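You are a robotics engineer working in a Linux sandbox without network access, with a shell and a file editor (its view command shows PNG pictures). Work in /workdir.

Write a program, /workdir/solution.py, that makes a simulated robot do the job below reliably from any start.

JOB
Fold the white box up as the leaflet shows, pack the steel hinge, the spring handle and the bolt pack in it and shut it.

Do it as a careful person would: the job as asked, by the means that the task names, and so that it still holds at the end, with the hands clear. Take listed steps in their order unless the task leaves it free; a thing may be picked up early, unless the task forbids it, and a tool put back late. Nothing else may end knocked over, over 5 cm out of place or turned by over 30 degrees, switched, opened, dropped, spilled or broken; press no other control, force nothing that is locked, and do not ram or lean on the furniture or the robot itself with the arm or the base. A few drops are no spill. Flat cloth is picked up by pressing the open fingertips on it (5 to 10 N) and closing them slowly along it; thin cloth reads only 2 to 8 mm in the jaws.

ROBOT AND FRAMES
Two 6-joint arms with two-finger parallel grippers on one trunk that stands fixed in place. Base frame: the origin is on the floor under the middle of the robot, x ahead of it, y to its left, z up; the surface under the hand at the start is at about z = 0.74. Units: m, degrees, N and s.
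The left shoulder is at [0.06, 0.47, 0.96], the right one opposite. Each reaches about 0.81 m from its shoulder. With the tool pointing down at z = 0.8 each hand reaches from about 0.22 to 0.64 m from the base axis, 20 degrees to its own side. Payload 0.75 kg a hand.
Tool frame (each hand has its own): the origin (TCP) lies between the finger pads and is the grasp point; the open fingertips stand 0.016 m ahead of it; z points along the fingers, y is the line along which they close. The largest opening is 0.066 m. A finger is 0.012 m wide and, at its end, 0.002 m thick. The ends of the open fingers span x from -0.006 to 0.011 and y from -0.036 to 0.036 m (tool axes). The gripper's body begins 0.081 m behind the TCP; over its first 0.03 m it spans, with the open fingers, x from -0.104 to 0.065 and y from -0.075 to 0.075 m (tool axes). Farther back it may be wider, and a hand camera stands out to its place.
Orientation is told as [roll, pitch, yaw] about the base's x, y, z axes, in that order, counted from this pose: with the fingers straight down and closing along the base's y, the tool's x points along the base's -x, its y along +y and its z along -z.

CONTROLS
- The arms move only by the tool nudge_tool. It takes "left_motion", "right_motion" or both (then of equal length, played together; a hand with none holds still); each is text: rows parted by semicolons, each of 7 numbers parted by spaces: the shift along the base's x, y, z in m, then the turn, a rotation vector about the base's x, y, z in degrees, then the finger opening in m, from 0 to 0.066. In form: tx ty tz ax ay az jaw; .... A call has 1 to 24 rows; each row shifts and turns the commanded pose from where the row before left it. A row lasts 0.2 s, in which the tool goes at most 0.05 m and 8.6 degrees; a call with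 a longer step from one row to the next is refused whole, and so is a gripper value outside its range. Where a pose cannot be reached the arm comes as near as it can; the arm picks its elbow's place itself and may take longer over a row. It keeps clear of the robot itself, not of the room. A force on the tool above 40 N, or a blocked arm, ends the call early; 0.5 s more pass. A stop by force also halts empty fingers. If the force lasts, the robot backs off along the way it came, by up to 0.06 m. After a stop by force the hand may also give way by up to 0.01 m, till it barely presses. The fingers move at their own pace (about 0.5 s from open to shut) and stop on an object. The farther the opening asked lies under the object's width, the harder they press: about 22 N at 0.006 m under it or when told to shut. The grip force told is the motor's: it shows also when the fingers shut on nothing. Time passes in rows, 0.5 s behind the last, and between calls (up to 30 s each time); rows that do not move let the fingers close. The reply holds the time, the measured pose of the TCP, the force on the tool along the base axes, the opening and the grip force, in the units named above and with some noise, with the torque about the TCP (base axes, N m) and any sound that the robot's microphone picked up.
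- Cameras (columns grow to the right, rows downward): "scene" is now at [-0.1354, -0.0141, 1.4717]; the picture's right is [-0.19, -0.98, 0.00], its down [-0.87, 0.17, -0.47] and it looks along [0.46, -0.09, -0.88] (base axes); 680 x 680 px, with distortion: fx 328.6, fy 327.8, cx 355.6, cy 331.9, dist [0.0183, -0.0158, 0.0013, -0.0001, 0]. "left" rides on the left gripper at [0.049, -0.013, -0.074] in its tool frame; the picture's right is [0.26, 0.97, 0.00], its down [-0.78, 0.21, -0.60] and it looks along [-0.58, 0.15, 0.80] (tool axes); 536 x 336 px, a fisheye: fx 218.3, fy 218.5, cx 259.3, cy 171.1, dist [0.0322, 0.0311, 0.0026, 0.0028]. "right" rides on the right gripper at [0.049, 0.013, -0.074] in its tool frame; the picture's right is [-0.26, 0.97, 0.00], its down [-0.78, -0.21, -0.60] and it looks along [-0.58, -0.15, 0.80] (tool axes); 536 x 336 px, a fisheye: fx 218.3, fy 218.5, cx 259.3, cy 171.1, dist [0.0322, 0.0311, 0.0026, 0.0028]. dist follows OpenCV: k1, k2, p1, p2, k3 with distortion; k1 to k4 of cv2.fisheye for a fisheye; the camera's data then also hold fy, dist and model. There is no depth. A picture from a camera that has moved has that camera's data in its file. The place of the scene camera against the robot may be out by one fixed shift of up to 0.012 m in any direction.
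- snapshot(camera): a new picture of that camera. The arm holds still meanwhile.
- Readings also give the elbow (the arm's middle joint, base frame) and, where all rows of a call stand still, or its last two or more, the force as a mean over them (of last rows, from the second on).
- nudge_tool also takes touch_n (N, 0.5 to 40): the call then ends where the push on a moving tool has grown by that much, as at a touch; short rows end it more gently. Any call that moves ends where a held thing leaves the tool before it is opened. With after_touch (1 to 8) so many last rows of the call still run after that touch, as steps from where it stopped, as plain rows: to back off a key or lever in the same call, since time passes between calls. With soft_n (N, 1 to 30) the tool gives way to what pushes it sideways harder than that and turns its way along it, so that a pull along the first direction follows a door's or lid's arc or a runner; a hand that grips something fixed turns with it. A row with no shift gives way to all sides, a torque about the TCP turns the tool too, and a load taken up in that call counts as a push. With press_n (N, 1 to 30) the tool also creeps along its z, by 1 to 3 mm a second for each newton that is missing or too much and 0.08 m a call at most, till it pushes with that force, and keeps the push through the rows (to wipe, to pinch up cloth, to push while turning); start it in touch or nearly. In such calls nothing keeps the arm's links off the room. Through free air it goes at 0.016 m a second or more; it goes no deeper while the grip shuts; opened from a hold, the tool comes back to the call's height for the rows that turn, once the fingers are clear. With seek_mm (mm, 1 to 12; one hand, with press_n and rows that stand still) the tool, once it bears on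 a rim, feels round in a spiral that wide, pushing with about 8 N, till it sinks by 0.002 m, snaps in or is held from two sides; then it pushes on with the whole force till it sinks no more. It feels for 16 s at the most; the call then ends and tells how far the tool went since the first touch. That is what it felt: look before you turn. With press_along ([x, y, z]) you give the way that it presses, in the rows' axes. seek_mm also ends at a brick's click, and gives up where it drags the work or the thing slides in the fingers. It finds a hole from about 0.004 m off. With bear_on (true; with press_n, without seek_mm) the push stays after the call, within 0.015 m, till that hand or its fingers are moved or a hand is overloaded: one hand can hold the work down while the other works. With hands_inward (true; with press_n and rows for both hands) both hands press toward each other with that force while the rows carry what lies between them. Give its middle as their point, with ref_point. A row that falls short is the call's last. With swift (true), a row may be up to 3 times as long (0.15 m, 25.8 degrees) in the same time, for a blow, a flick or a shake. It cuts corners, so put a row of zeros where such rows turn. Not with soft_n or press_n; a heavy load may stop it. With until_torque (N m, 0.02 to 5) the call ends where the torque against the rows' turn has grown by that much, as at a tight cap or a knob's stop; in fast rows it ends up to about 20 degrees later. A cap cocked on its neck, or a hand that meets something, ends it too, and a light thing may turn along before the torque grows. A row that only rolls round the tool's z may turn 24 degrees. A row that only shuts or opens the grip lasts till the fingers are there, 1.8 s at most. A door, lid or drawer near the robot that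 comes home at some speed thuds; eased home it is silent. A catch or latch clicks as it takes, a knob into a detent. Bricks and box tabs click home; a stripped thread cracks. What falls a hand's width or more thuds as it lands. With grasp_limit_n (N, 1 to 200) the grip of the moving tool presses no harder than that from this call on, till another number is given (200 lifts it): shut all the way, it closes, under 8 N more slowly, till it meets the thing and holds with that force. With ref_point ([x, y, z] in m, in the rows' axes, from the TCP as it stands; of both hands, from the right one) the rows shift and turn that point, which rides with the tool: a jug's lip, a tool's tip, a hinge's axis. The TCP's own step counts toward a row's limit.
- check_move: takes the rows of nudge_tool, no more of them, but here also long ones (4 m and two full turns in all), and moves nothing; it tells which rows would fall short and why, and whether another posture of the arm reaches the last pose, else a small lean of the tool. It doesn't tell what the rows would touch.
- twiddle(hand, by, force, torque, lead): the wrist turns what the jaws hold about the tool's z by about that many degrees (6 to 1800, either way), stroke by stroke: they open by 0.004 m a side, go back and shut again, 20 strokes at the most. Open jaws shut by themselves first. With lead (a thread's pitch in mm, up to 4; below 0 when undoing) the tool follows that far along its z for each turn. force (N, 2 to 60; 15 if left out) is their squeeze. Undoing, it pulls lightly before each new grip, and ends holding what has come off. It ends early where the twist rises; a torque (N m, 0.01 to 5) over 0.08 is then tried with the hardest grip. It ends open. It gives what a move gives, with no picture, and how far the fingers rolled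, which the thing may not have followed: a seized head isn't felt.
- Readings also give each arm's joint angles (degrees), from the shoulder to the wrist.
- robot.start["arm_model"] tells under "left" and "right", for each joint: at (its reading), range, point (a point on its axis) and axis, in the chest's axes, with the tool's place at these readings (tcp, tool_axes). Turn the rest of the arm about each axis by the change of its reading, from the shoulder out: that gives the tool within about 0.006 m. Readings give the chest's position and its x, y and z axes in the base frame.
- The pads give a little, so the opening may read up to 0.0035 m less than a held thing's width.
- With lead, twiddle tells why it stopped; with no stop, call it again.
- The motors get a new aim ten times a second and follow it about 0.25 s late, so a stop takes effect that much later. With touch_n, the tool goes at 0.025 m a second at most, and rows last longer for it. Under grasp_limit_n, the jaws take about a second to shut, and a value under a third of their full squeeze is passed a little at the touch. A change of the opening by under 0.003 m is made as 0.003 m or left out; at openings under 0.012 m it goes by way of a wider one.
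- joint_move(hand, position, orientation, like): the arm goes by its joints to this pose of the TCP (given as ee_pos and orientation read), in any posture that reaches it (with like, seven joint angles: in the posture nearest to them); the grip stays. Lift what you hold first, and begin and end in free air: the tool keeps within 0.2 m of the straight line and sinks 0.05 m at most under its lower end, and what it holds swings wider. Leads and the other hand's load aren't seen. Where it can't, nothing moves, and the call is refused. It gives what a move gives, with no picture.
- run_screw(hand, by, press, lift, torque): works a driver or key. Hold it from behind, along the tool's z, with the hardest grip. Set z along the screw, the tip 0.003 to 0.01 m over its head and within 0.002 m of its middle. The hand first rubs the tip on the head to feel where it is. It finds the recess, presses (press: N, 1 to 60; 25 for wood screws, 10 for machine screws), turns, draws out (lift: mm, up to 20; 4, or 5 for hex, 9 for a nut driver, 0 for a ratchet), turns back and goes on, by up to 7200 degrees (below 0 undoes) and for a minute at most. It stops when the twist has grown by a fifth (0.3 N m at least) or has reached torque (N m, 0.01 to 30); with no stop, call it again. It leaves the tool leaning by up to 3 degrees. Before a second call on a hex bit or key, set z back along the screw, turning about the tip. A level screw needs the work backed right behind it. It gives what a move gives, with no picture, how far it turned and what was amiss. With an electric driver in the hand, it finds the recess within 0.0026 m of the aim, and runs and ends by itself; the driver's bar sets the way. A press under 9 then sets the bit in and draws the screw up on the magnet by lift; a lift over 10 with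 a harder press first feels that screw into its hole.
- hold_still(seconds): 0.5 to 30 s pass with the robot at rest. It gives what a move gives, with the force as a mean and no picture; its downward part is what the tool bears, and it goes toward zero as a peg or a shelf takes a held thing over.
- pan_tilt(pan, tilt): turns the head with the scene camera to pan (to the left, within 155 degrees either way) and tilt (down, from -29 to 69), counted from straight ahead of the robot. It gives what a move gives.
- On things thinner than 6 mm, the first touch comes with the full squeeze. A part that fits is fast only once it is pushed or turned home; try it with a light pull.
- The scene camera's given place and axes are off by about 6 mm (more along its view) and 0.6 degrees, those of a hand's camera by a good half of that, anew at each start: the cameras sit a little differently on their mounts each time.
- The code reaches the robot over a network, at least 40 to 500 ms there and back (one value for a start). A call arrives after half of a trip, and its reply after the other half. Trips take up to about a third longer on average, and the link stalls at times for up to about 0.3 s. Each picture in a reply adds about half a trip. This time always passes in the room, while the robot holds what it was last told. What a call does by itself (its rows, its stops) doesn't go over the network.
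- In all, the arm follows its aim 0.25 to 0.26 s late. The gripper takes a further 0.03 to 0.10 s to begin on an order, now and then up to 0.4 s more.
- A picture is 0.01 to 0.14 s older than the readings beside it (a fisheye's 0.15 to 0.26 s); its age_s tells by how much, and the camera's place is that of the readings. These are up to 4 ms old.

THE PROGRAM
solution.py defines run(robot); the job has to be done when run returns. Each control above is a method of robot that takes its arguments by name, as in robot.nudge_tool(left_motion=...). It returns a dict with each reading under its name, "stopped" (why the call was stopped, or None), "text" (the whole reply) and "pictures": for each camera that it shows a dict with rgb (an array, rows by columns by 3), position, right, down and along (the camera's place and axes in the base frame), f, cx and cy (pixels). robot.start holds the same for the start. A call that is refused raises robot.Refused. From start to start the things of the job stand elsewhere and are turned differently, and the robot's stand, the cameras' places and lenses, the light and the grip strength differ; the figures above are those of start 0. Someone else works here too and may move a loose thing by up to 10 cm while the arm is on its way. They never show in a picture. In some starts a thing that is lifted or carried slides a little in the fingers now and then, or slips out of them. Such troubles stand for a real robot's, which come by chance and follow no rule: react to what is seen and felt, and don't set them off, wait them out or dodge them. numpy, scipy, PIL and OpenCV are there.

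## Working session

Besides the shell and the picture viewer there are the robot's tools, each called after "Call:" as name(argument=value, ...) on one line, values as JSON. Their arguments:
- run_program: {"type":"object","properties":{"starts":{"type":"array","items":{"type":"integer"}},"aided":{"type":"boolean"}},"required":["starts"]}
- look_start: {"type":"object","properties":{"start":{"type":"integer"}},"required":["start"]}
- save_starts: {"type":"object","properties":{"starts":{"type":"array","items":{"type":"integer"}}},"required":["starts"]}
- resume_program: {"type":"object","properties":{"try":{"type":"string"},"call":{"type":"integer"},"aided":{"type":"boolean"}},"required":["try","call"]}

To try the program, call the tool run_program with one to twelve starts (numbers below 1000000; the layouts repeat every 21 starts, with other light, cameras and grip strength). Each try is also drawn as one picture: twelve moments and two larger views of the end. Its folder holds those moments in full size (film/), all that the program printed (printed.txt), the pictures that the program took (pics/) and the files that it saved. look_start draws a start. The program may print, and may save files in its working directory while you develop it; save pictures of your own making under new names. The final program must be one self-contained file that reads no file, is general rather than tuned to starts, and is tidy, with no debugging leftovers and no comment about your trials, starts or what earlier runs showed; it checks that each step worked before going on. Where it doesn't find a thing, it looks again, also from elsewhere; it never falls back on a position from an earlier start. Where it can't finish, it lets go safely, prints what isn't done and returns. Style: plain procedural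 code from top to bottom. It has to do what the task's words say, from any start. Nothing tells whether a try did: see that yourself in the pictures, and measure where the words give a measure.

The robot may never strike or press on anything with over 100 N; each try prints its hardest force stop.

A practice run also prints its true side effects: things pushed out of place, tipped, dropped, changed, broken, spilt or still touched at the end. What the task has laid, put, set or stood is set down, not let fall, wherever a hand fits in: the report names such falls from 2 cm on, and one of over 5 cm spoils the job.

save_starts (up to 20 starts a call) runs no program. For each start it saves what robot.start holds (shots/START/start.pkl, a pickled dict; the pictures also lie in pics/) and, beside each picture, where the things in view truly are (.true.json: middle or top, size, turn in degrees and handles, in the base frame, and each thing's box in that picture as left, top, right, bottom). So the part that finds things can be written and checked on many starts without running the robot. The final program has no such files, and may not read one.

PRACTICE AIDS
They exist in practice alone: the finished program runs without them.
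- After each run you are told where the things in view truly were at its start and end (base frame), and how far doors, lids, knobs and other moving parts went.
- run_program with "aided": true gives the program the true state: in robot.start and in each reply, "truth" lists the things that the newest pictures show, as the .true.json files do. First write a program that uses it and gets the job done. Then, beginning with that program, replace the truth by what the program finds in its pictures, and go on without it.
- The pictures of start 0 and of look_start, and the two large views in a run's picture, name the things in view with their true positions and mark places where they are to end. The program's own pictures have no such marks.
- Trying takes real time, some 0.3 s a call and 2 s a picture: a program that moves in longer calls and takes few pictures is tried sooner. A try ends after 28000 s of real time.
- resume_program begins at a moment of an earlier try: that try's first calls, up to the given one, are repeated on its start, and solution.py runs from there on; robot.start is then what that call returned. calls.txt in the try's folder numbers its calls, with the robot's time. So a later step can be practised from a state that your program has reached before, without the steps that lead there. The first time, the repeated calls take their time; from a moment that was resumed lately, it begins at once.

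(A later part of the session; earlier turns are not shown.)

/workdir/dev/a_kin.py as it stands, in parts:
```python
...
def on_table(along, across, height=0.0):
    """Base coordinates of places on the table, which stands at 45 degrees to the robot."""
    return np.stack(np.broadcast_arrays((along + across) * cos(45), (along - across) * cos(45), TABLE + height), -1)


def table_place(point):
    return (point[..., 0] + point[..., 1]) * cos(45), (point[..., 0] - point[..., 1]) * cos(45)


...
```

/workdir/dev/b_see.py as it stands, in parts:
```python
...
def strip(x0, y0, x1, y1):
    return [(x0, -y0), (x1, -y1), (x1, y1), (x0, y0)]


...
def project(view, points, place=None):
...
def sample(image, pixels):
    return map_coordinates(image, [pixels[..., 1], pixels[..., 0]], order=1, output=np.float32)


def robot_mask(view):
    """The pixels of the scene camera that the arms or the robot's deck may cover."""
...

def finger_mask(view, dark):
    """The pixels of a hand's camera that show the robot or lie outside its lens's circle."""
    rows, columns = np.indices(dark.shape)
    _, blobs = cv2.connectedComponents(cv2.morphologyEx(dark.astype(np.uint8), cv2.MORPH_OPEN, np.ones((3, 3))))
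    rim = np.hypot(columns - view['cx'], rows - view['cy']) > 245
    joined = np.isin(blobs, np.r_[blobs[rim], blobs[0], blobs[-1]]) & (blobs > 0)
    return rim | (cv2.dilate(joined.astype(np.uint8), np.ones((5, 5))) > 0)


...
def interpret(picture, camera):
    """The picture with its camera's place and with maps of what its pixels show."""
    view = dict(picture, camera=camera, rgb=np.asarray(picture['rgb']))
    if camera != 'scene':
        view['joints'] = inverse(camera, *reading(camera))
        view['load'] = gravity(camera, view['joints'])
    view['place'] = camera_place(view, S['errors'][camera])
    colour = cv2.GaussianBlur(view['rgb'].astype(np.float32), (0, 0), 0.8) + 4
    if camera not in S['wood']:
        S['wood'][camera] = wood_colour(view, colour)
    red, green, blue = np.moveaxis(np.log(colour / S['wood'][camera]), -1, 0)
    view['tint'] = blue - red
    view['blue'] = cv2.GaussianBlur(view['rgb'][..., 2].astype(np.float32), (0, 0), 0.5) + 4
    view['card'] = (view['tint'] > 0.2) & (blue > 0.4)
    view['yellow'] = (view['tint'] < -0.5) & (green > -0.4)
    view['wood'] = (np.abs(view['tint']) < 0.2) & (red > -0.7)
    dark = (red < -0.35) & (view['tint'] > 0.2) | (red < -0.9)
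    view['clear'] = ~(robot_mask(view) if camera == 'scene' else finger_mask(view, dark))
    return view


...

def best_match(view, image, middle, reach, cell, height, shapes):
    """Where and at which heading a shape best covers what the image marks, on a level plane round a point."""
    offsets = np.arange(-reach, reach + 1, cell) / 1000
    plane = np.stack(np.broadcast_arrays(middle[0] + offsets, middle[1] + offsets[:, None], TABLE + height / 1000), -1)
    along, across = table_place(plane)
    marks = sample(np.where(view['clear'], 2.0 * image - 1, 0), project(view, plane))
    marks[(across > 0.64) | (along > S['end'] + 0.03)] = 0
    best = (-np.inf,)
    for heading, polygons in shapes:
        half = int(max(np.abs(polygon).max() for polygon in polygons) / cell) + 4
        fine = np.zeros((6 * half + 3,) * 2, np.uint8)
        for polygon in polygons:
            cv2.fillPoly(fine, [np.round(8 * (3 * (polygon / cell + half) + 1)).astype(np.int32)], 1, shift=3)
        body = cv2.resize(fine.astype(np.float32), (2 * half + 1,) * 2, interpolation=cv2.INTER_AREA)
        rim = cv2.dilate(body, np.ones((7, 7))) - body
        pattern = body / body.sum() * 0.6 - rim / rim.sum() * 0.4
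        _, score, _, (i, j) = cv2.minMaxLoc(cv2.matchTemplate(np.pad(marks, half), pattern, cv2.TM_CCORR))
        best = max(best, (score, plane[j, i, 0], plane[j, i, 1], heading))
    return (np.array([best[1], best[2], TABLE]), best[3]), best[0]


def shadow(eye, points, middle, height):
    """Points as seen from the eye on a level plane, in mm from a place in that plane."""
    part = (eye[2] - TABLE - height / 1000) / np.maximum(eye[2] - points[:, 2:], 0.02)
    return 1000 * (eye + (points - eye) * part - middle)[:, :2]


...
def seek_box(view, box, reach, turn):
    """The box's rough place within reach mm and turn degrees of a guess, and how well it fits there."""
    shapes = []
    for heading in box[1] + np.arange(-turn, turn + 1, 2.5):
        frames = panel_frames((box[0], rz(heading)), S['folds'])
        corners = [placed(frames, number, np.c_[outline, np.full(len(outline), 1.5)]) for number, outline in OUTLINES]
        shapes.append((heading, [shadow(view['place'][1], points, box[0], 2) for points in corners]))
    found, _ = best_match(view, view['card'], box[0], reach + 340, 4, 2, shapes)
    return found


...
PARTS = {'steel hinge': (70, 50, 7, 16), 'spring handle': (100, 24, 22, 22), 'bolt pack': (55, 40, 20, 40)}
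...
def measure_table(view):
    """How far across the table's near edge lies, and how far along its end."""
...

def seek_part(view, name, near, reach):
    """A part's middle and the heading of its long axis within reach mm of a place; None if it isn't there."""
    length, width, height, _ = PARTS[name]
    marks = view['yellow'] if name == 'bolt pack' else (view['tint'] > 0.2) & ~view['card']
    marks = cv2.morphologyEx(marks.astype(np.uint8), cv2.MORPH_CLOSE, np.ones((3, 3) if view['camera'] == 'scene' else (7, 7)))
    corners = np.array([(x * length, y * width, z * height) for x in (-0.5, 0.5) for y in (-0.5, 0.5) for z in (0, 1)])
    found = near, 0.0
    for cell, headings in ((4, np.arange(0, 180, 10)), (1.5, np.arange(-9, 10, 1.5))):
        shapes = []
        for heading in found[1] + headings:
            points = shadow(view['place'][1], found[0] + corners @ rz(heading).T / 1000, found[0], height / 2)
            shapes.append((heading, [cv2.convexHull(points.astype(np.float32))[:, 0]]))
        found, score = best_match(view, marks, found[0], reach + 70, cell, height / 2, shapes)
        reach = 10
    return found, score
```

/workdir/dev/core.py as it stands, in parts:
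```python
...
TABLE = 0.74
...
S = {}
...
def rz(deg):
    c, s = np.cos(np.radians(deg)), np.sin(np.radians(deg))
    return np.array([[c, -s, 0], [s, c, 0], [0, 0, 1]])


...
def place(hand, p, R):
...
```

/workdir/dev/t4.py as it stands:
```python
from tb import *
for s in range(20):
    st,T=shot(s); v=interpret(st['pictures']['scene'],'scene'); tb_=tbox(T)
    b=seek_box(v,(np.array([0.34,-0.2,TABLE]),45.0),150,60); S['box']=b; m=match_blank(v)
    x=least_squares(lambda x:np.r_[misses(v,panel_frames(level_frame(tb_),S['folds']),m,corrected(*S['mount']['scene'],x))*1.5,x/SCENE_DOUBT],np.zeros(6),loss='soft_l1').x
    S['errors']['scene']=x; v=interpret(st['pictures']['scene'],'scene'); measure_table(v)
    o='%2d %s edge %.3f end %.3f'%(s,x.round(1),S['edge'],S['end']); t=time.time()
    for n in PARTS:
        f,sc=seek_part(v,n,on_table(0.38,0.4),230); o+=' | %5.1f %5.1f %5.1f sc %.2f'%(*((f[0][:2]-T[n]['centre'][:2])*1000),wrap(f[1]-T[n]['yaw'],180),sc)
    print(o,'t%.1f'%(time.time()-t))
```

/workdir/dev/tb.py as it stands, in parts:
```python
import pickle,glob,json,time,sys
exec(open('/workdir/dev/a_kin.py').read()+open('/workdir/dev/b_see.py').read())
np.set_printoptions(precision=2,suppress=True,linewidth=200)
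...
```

```bash
cd /workdir/dev; python3 - <<'E'
s=open('b_see.py').read()
a=s.index("def best_match("); b=s.index("def shadow(")
s=s[:a]+'''def level_plane(middle, reach, cell, height):
    offsets = np.arange(-reach, reach + 1, cell) / 1000
    return np.stack(np.broadcast_arrays(middle[0] + offsets, middle[1] + offsets[:, None], TABLE + height / 1000), -1)


def disc(size):
    return cv2.getStructuringElement(cv2.MORPH_ELLIPSE, (int(size) | 1,) * 2)


def best_match(plane, marks, cell, shapes):
    """Where in the plane and at which heading a shape best covers the marks, and how well (1 at the most)."""
    best = (-np.inf,)
    for heading, polygons in shapes:
        half = int((max(np.abs(polygon).max() for polygon in polygons) + 14) / cell)
        fine = np.zeros((6 * half + 3,) * 2, np.uint8)
        for polygon in polygons:
            cv2.fillPoly(fine, [np.round(8 * (3 * (polygon / cell + half) + 1)).astype(np.int32)], 1, shift=3)
        body = cv2.resize(fine.astype(np.float32), (2 * half + 1,) * 2, interpolation=cv2.INTER_AREA)
        rim = cv2.dilate(body, disc(24 / cell)) - body
        pattern = 0.6 * body / body.sum() - 0.4 * rim / rim.sum()
        scores = cv2.matchTemplate(np.pad(marks.astype(np.float32), half), pattern, cv2.TM_CCORR)
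        _, score, _, (i, j) = cv2.minMaxLoc(scores)
        best = max(best, (score, plane[j, i, 0], plane[j, i, 1], heading))
    return (np.array([best[1], best[2], TABLE]), best[3]), best[0]


'''+s[b:]
s=s.replace("""    found, _ = best_match(view, view['card'], box[0], reach + 340, 4, 2, shapes)
    return found
""","""    plane = level_plane(box[0], reach + 340, 4, 2)
    marks = sample((2.0 * view['card'] - 1) * view['clear'], project(view, plane))
    along, across = table_place(plane)
    return best_match(plane, marks * (across < 0.64) * (along < S['end']), 4, shapes)[0]
""")
a=s.index("def seek_part(")
s=s[:a]+'''def part_corners(name, place):
    length, width, height, _ = PARTS[name]
    corners = [(x * length, y * width, z * height) for x in (-0.5, 0, 0.5) for y in (-0.5, 0.5) for z in (0, 1)]
    return place[0] + np.array(corners) @ rz(place[1]).T / 1000


def part_marks(view, name, plane, cell, on_card):
    """From 1 where the plane looks like that part to -1 where it doesn't."""
    pixels = project(view, plane)
    if name == 'bolt pack':
        marks = cv2.morphologyEx(sample(view['yellow'], pixels), cv2.MORPH_CLOSE, disc(14 / cell))
    elif name == 'steel hinge':
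        marks = cv2.morphologyEx(sample((view['tint'] > 0.35) & ~view['card'], pixels), cv2.MORPH_CLOSE, disc(8 / cell))
    else:
        marks = sample(~view['card'] & ~view['yellow'] if on_card else view['tint'] > 0.17, pixels)
        marks = cv2.morphologyEx(marks, cv2.MORPH_CLOSE, disc((14 if on_card else 5) / cell))
    marks -= cv2.morphologyEx(marks, cv2.MORPH_OPEN, disc((38 if name == 'spring handle' else 80) / cell))
    along, across = table_place(plane)
    return (2 * marks - 1) * sample(view['clear'], pixels) * (across > S['edge']) * (across < 0.66) * (along < S['end'])


def seek_part(view, name, near, reach, on_card=False):
    """A part's middle and the heading of its long axis within about reach mm of a place; None if it isn't there."""
    # On the wood only the top of the shiny handle stands out, for its flanks mirror the table.
    gleam = name == 'spring handle' and not on_card
    height = 20 if gleam else PARTS[name][2] / 2
    found = near, 0.0
    for cell, headings in ((3, np.arange(0, 180, 9)), (1.2, np.arange(-9, 10, 1.5))):
        shapes = []
        for heading in found[1] + headings:
            outline = shadow(view['place'][1], part_corners(name, (found[0], heading)), found[0], height)
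            if gleam:
                outline = np.array(strip(-48, 7, 48, 7)) @ rz(heading)[:2, :2].T
            shapes.append((heading, [cv2.convexHull(outline.astype(np.float32))[:, 0]]))
        plane = level_plane(found[0], reach + 70, cell, height)
        found, score = best_match(plane, part_marks(view, name, plane, cell, on_card), cell, shapes)
        reach = 10
    S['score'] = score
    return found if score > 0.5 else None


'''
open('b_see.py','w').write(s)
t=open('t4.py').read()
t=t.replace("measure_table(v)","measure_table(v); S['end']=0.64").replace("f,sc=seek_part(v,n,on_table(0.38,0.4),230);","f=seek_part(v,n,on_table(0.38,0.4),230) or (np.zeros(3)*np.nan,0); sc=S['score'];").replace("'%2d %s edge %.3f end %.3f'%(s,x.round(1),S['edge'],S['end'])","'%2d'%s")
t=t.replace("v=interpret(st['pictures']['scene'],'scene'); measure","v=interpret(st['pictures']['scene'],'scene'); v['clear']|=True; measure")
open('t4.py','w').write(t)
E
python3 t4.py
```

```text
 0 |  -3.1   0.1  11.0 sc 0.65 |  -9.1   1.3  -0.5 sc 0.82 |  -0.9   0.1  -1.5 sc 0.86 t0.1
 1 |  -0.1  -0.1  -9.5 sc 0.64 |  -8.1   1.1  -0.5 sc 0.81 |  -0.3  -0.9  -1.0 sc 0.83 t0.1
 2 | 214.7  95.3 -49.0 sc 0.70 |  -8.1  -0.9  -0.5 sc 0.85 |  -0.3  -1.7   4.0 sc 0.87 t0.1
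 3 |  -1.9  -1.5  -9.0 sc 0.65 |  -8.9   0.5   2.0 sc 0.85 |  -0.1  -1.9   5.5 sc 0.88 t0.1
 4 |  -1.1  -0.9 -13.5 sc 0.63 |  -7.3  -0.9   0.5 sc 0.84 |  -2.1  -0.9   1.5 sc 0.78 t0.1
 5 |  64.1  65.1 -49.0 sc 0.71 |   nan   nan -29.0 sc 0.31 |   1.1   0.1   1.5 sc 0.83 t0.1
 6 |  -0.1   1.1  -4.0 sc 0.63 |  -7.9  -0.7   2.0 sc 0.85 |   2.1   0.1   1.0 sc 0.87 t0.1
 7 |  -0.9   1.1  -5.0 sc 0.64 |  -9.1   0.3   0.0 sc 0.84 |  -2.1   1.1  -2.5 sc 0.85 t0.1
 8 |  -1.1   1.5 -18.0 sc 0.61 |   nan   nan -32.0 sc 0.50 |   nan   nan -78.0 sc 0.49 t0.1
 9 |   0.9   1.1  -1.5 sc 0.72 |   nan   nan -74.0 sc 0.45 |  -0.1   1.1  -0.5 sc 0.87 t0.1
10 |  -3.1   1.1   5.5 sc 0.72 | -10.1   1.5   1.5 sc 0.78 |  -3.3  -0.9  -1.0 sc 0.85 t0.1
11 |  -0.5   0.3  -8.0 sc 0.59 | -21.1  -6.3  -2.5 sc 0.64 |  -2.3  -0.9  -0.5 sc 0.87 t0.1
12 |  -1.1  -0.7  -7.5 sc 0.58 |  -9.1   0.1   0.0 sc 0.83 |  -1.3  -0.7  -1.5 sc 0.87 t0.1
13 | 176.3  72.3 -45.5 sc 0.68 | -10.9  -1.7  -1.0 sc 0.66 |   0.7  -2.1   4.5 sc 0.84 t0.1
14 |  -1.1  -1.7  -5.0 sc 0.68 |  -8.1  -0.7  -0.5 sc 0.78 |  -0.3  -0.9  -1.0 sc 0.88 t0.1
15 |  -2.1  -0.7   8.5 sc 0.64 |  -8.1  -1.7  -0.5 sc 0.86 |   1.7  -1.9   3.0 sc 0.88 t0.1
16 |   1.1  -2.1  17.0 sc 0.60 |  -6.1  -1.5  -1.0 sc 0.79 |   2.1  -1.7  -4.0 sc 0.86 t0.1
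17 |  -0.3   0.1  -8.0 sc 0.63 |  -7.9  -1.5  -1.0 sc 0.73 |  -0.1  -1.7   4.0 sc 0.83 t0.1
18 |   0.9  -1.1  -8.0 sc 0.67 |  -5.1  -3.7   0.0 sc 0.82 |   1.9  -2.7  -2.0 sc 0.89 t0.1
19 |   0.7   1.5  -4.0 sc 0.67 |  -8.3  -0.7   1.5 sc 0.82 |  -1.1   0.3   8.0 sc 0.86 t0.1
```

```bash
cd /workdir/dev; python3 - <<'E'
s=open('b_see.py').read()
s=s.replace("""    dark = (red < -0.35) & (view['tint'] > 0.2) | (red < -0.9)
    view['clear'] = ~(robot_mask(view) if camera == 'scene' else finger_mask(view, dark))
""","""    view['dark'] = (red < -0.35) & (view['tint'] > 0.12) | (red < -0.9)
    view['clear'] = ~(robot_mask(view) if camera == 'scene' else finger_mask(view))
""")
s=s.replace("def finger_mask(view, dark):","def finger_mask(view):").replace("np.indices(dark.shape)","np.indices(view['dark'].shape)").replace("cv2.morphologyEx(dark.astype(np.uint8), cv2.MORPH_OPEN, np.ones((3, 3)))","cv2.morphologyEx(view['dark'].astype(np.uint8), cv2.MORPH_OPEN, disc(5))").replace("cv2.dilate(joined.astype(np.uint8), np.ones((5, 5)))","cv2.dilate(joined.astype(np.uint8), disc(7))")
s=s.replace("sample((view['tint'] > 0.35) & ~view['card'], pixels)","sample(view['dark'], pixels)")
s=s.replace("""    height = 20 if gleam else PARTS[name][2] / 2
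""","""    height = PARTS[name][2] / 2
""")
open('b_see.py','w').write(s)
E
python3 t4.py
```

```text
 0 |  -1.3   0.1   2.0 sc 0.85 |  -0.1   1.3  -0.5 sc 0.81 |  -0.9   0.1  -1.5 sc 0.86 t0.1
 1 |  -1.3  -0.1   1.0 sc 0.86 |  -0.3   1.1  -2.0 sc 0.80 |  -0.3  -0.9  -1.0 sc 0.83 t0.1
 2 |  -1.3  -0.7   0.5 sc 0.87 |   0.9  -0.9  -0.5 sc 0.84 |  -0.3  -1.7   4.0 sc 0.87 t0.1
 3 |  -3.1  -1.5   0.0 sc 0.87 |  -1.1   0.5   2.0 sc 0.85 |  -0.1  -1.9   5.5 sc 0.88 t0.1
 4 |  -2.3   0.3  -1.5 sc 0.75 |  -0.1   0.3   0.5 sc 0.83 |  -2.1  -0.9   1.5 sc 0.78 t0.1
 5 |  -1.9   2.1   0.5 sc 0.77 |   nan   nan -29.0 sc 0.28 |   1.1   0.1   1.5 sc 0.83 t0.1
 6 |  -1.3  -0.7   0.5 sc 0.85 |  -1.3  -0.7   2.0 sc 0.84 |   2.1   0.1   1.0 sc 0.87 t0.1
 7 |  -2.1   0.5   2.5 sc 0.86 |  -1.3   0.3   0.0 sc 0.84 |  -2.1   1.1  -2.5 sc 0.85 t0.1
 8 |  -1.1   2.1  -1.5 sc 0.73 |   nan   nan -32.0 sc 0.49 |   nan   nan -78.0 sc 0.49 t0.1
 9 |  -0.3   1.1   0.0 sc 0.89 |   nan   nan -74.0 sc 0.44 |  -0.1   1.1  -0.5 sc 0.87 t0.1
10 |  -3.1  -0.7   1.0 sc 0.88 |  -3.5   2.1   3.0 sc 0.78 |  -3.3  -0.9  -1.0 sc 0.85 t0.1
11 |   0.1   1.5   1.0 sc 0.85 | -12.1  -6.3  -2.5 sc 0.65 |  -2.3  -0.9  -0.5 sc 0.87 t0.1
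12 |  -2.3  -0.7   1.5 sc 0.86 |  -1.3   0.1   0.0 sc 0.83 |  -1.3  -0.7  -1.5 sc 0.87 t0.1
13 |  -1.3  -0.9  -0.5 sc 0.86 |  -7.9  -6.5  -1.0 sc 0.66 |   0.7  -2.1   4.5 sc 0.84 t0.1
14 |  -2.9  -1.7  -0.5 sc 0.88 |  -2.1  -0.7  -2.0 sc 0.77 |  -0.3  -0.9  -1.0 sc 0.88 t0.1
15 |  -1.5  -1.9   1.0 sc 0.89 |   0.9  -1.7  -0.5 sc 0.85 |   1.7  -1.9   3.0 sc 0.88 t0.1
16 |  -0.1   0.3   2.0 sc 0.86 |   2.9  -0.9  -1.0 sc 0.79 |   2.1  -1.7  -4.0 sc 0.86 t0.1
17 |  -0.3   0.1   1.0 sc 0.87 |  -0.1  -2.7  -1.0 sc 0.74 |  -0.1  -1.7   4.0 sc 0.83 t0.1
18 |   0.9  -1.7  -0.5 sc 0.88 |   1.5  -3.1   0.0 sc 0.82 |   1.9  -2.7  -2.0 sc 0.89 t0.1
19 |   0.1   0.3   0.5 sc 0.88 |   0.1   0.5   1.5 sc 0.81 |  -1.1   0.3   8.0 sc 0.86 t0.1
```

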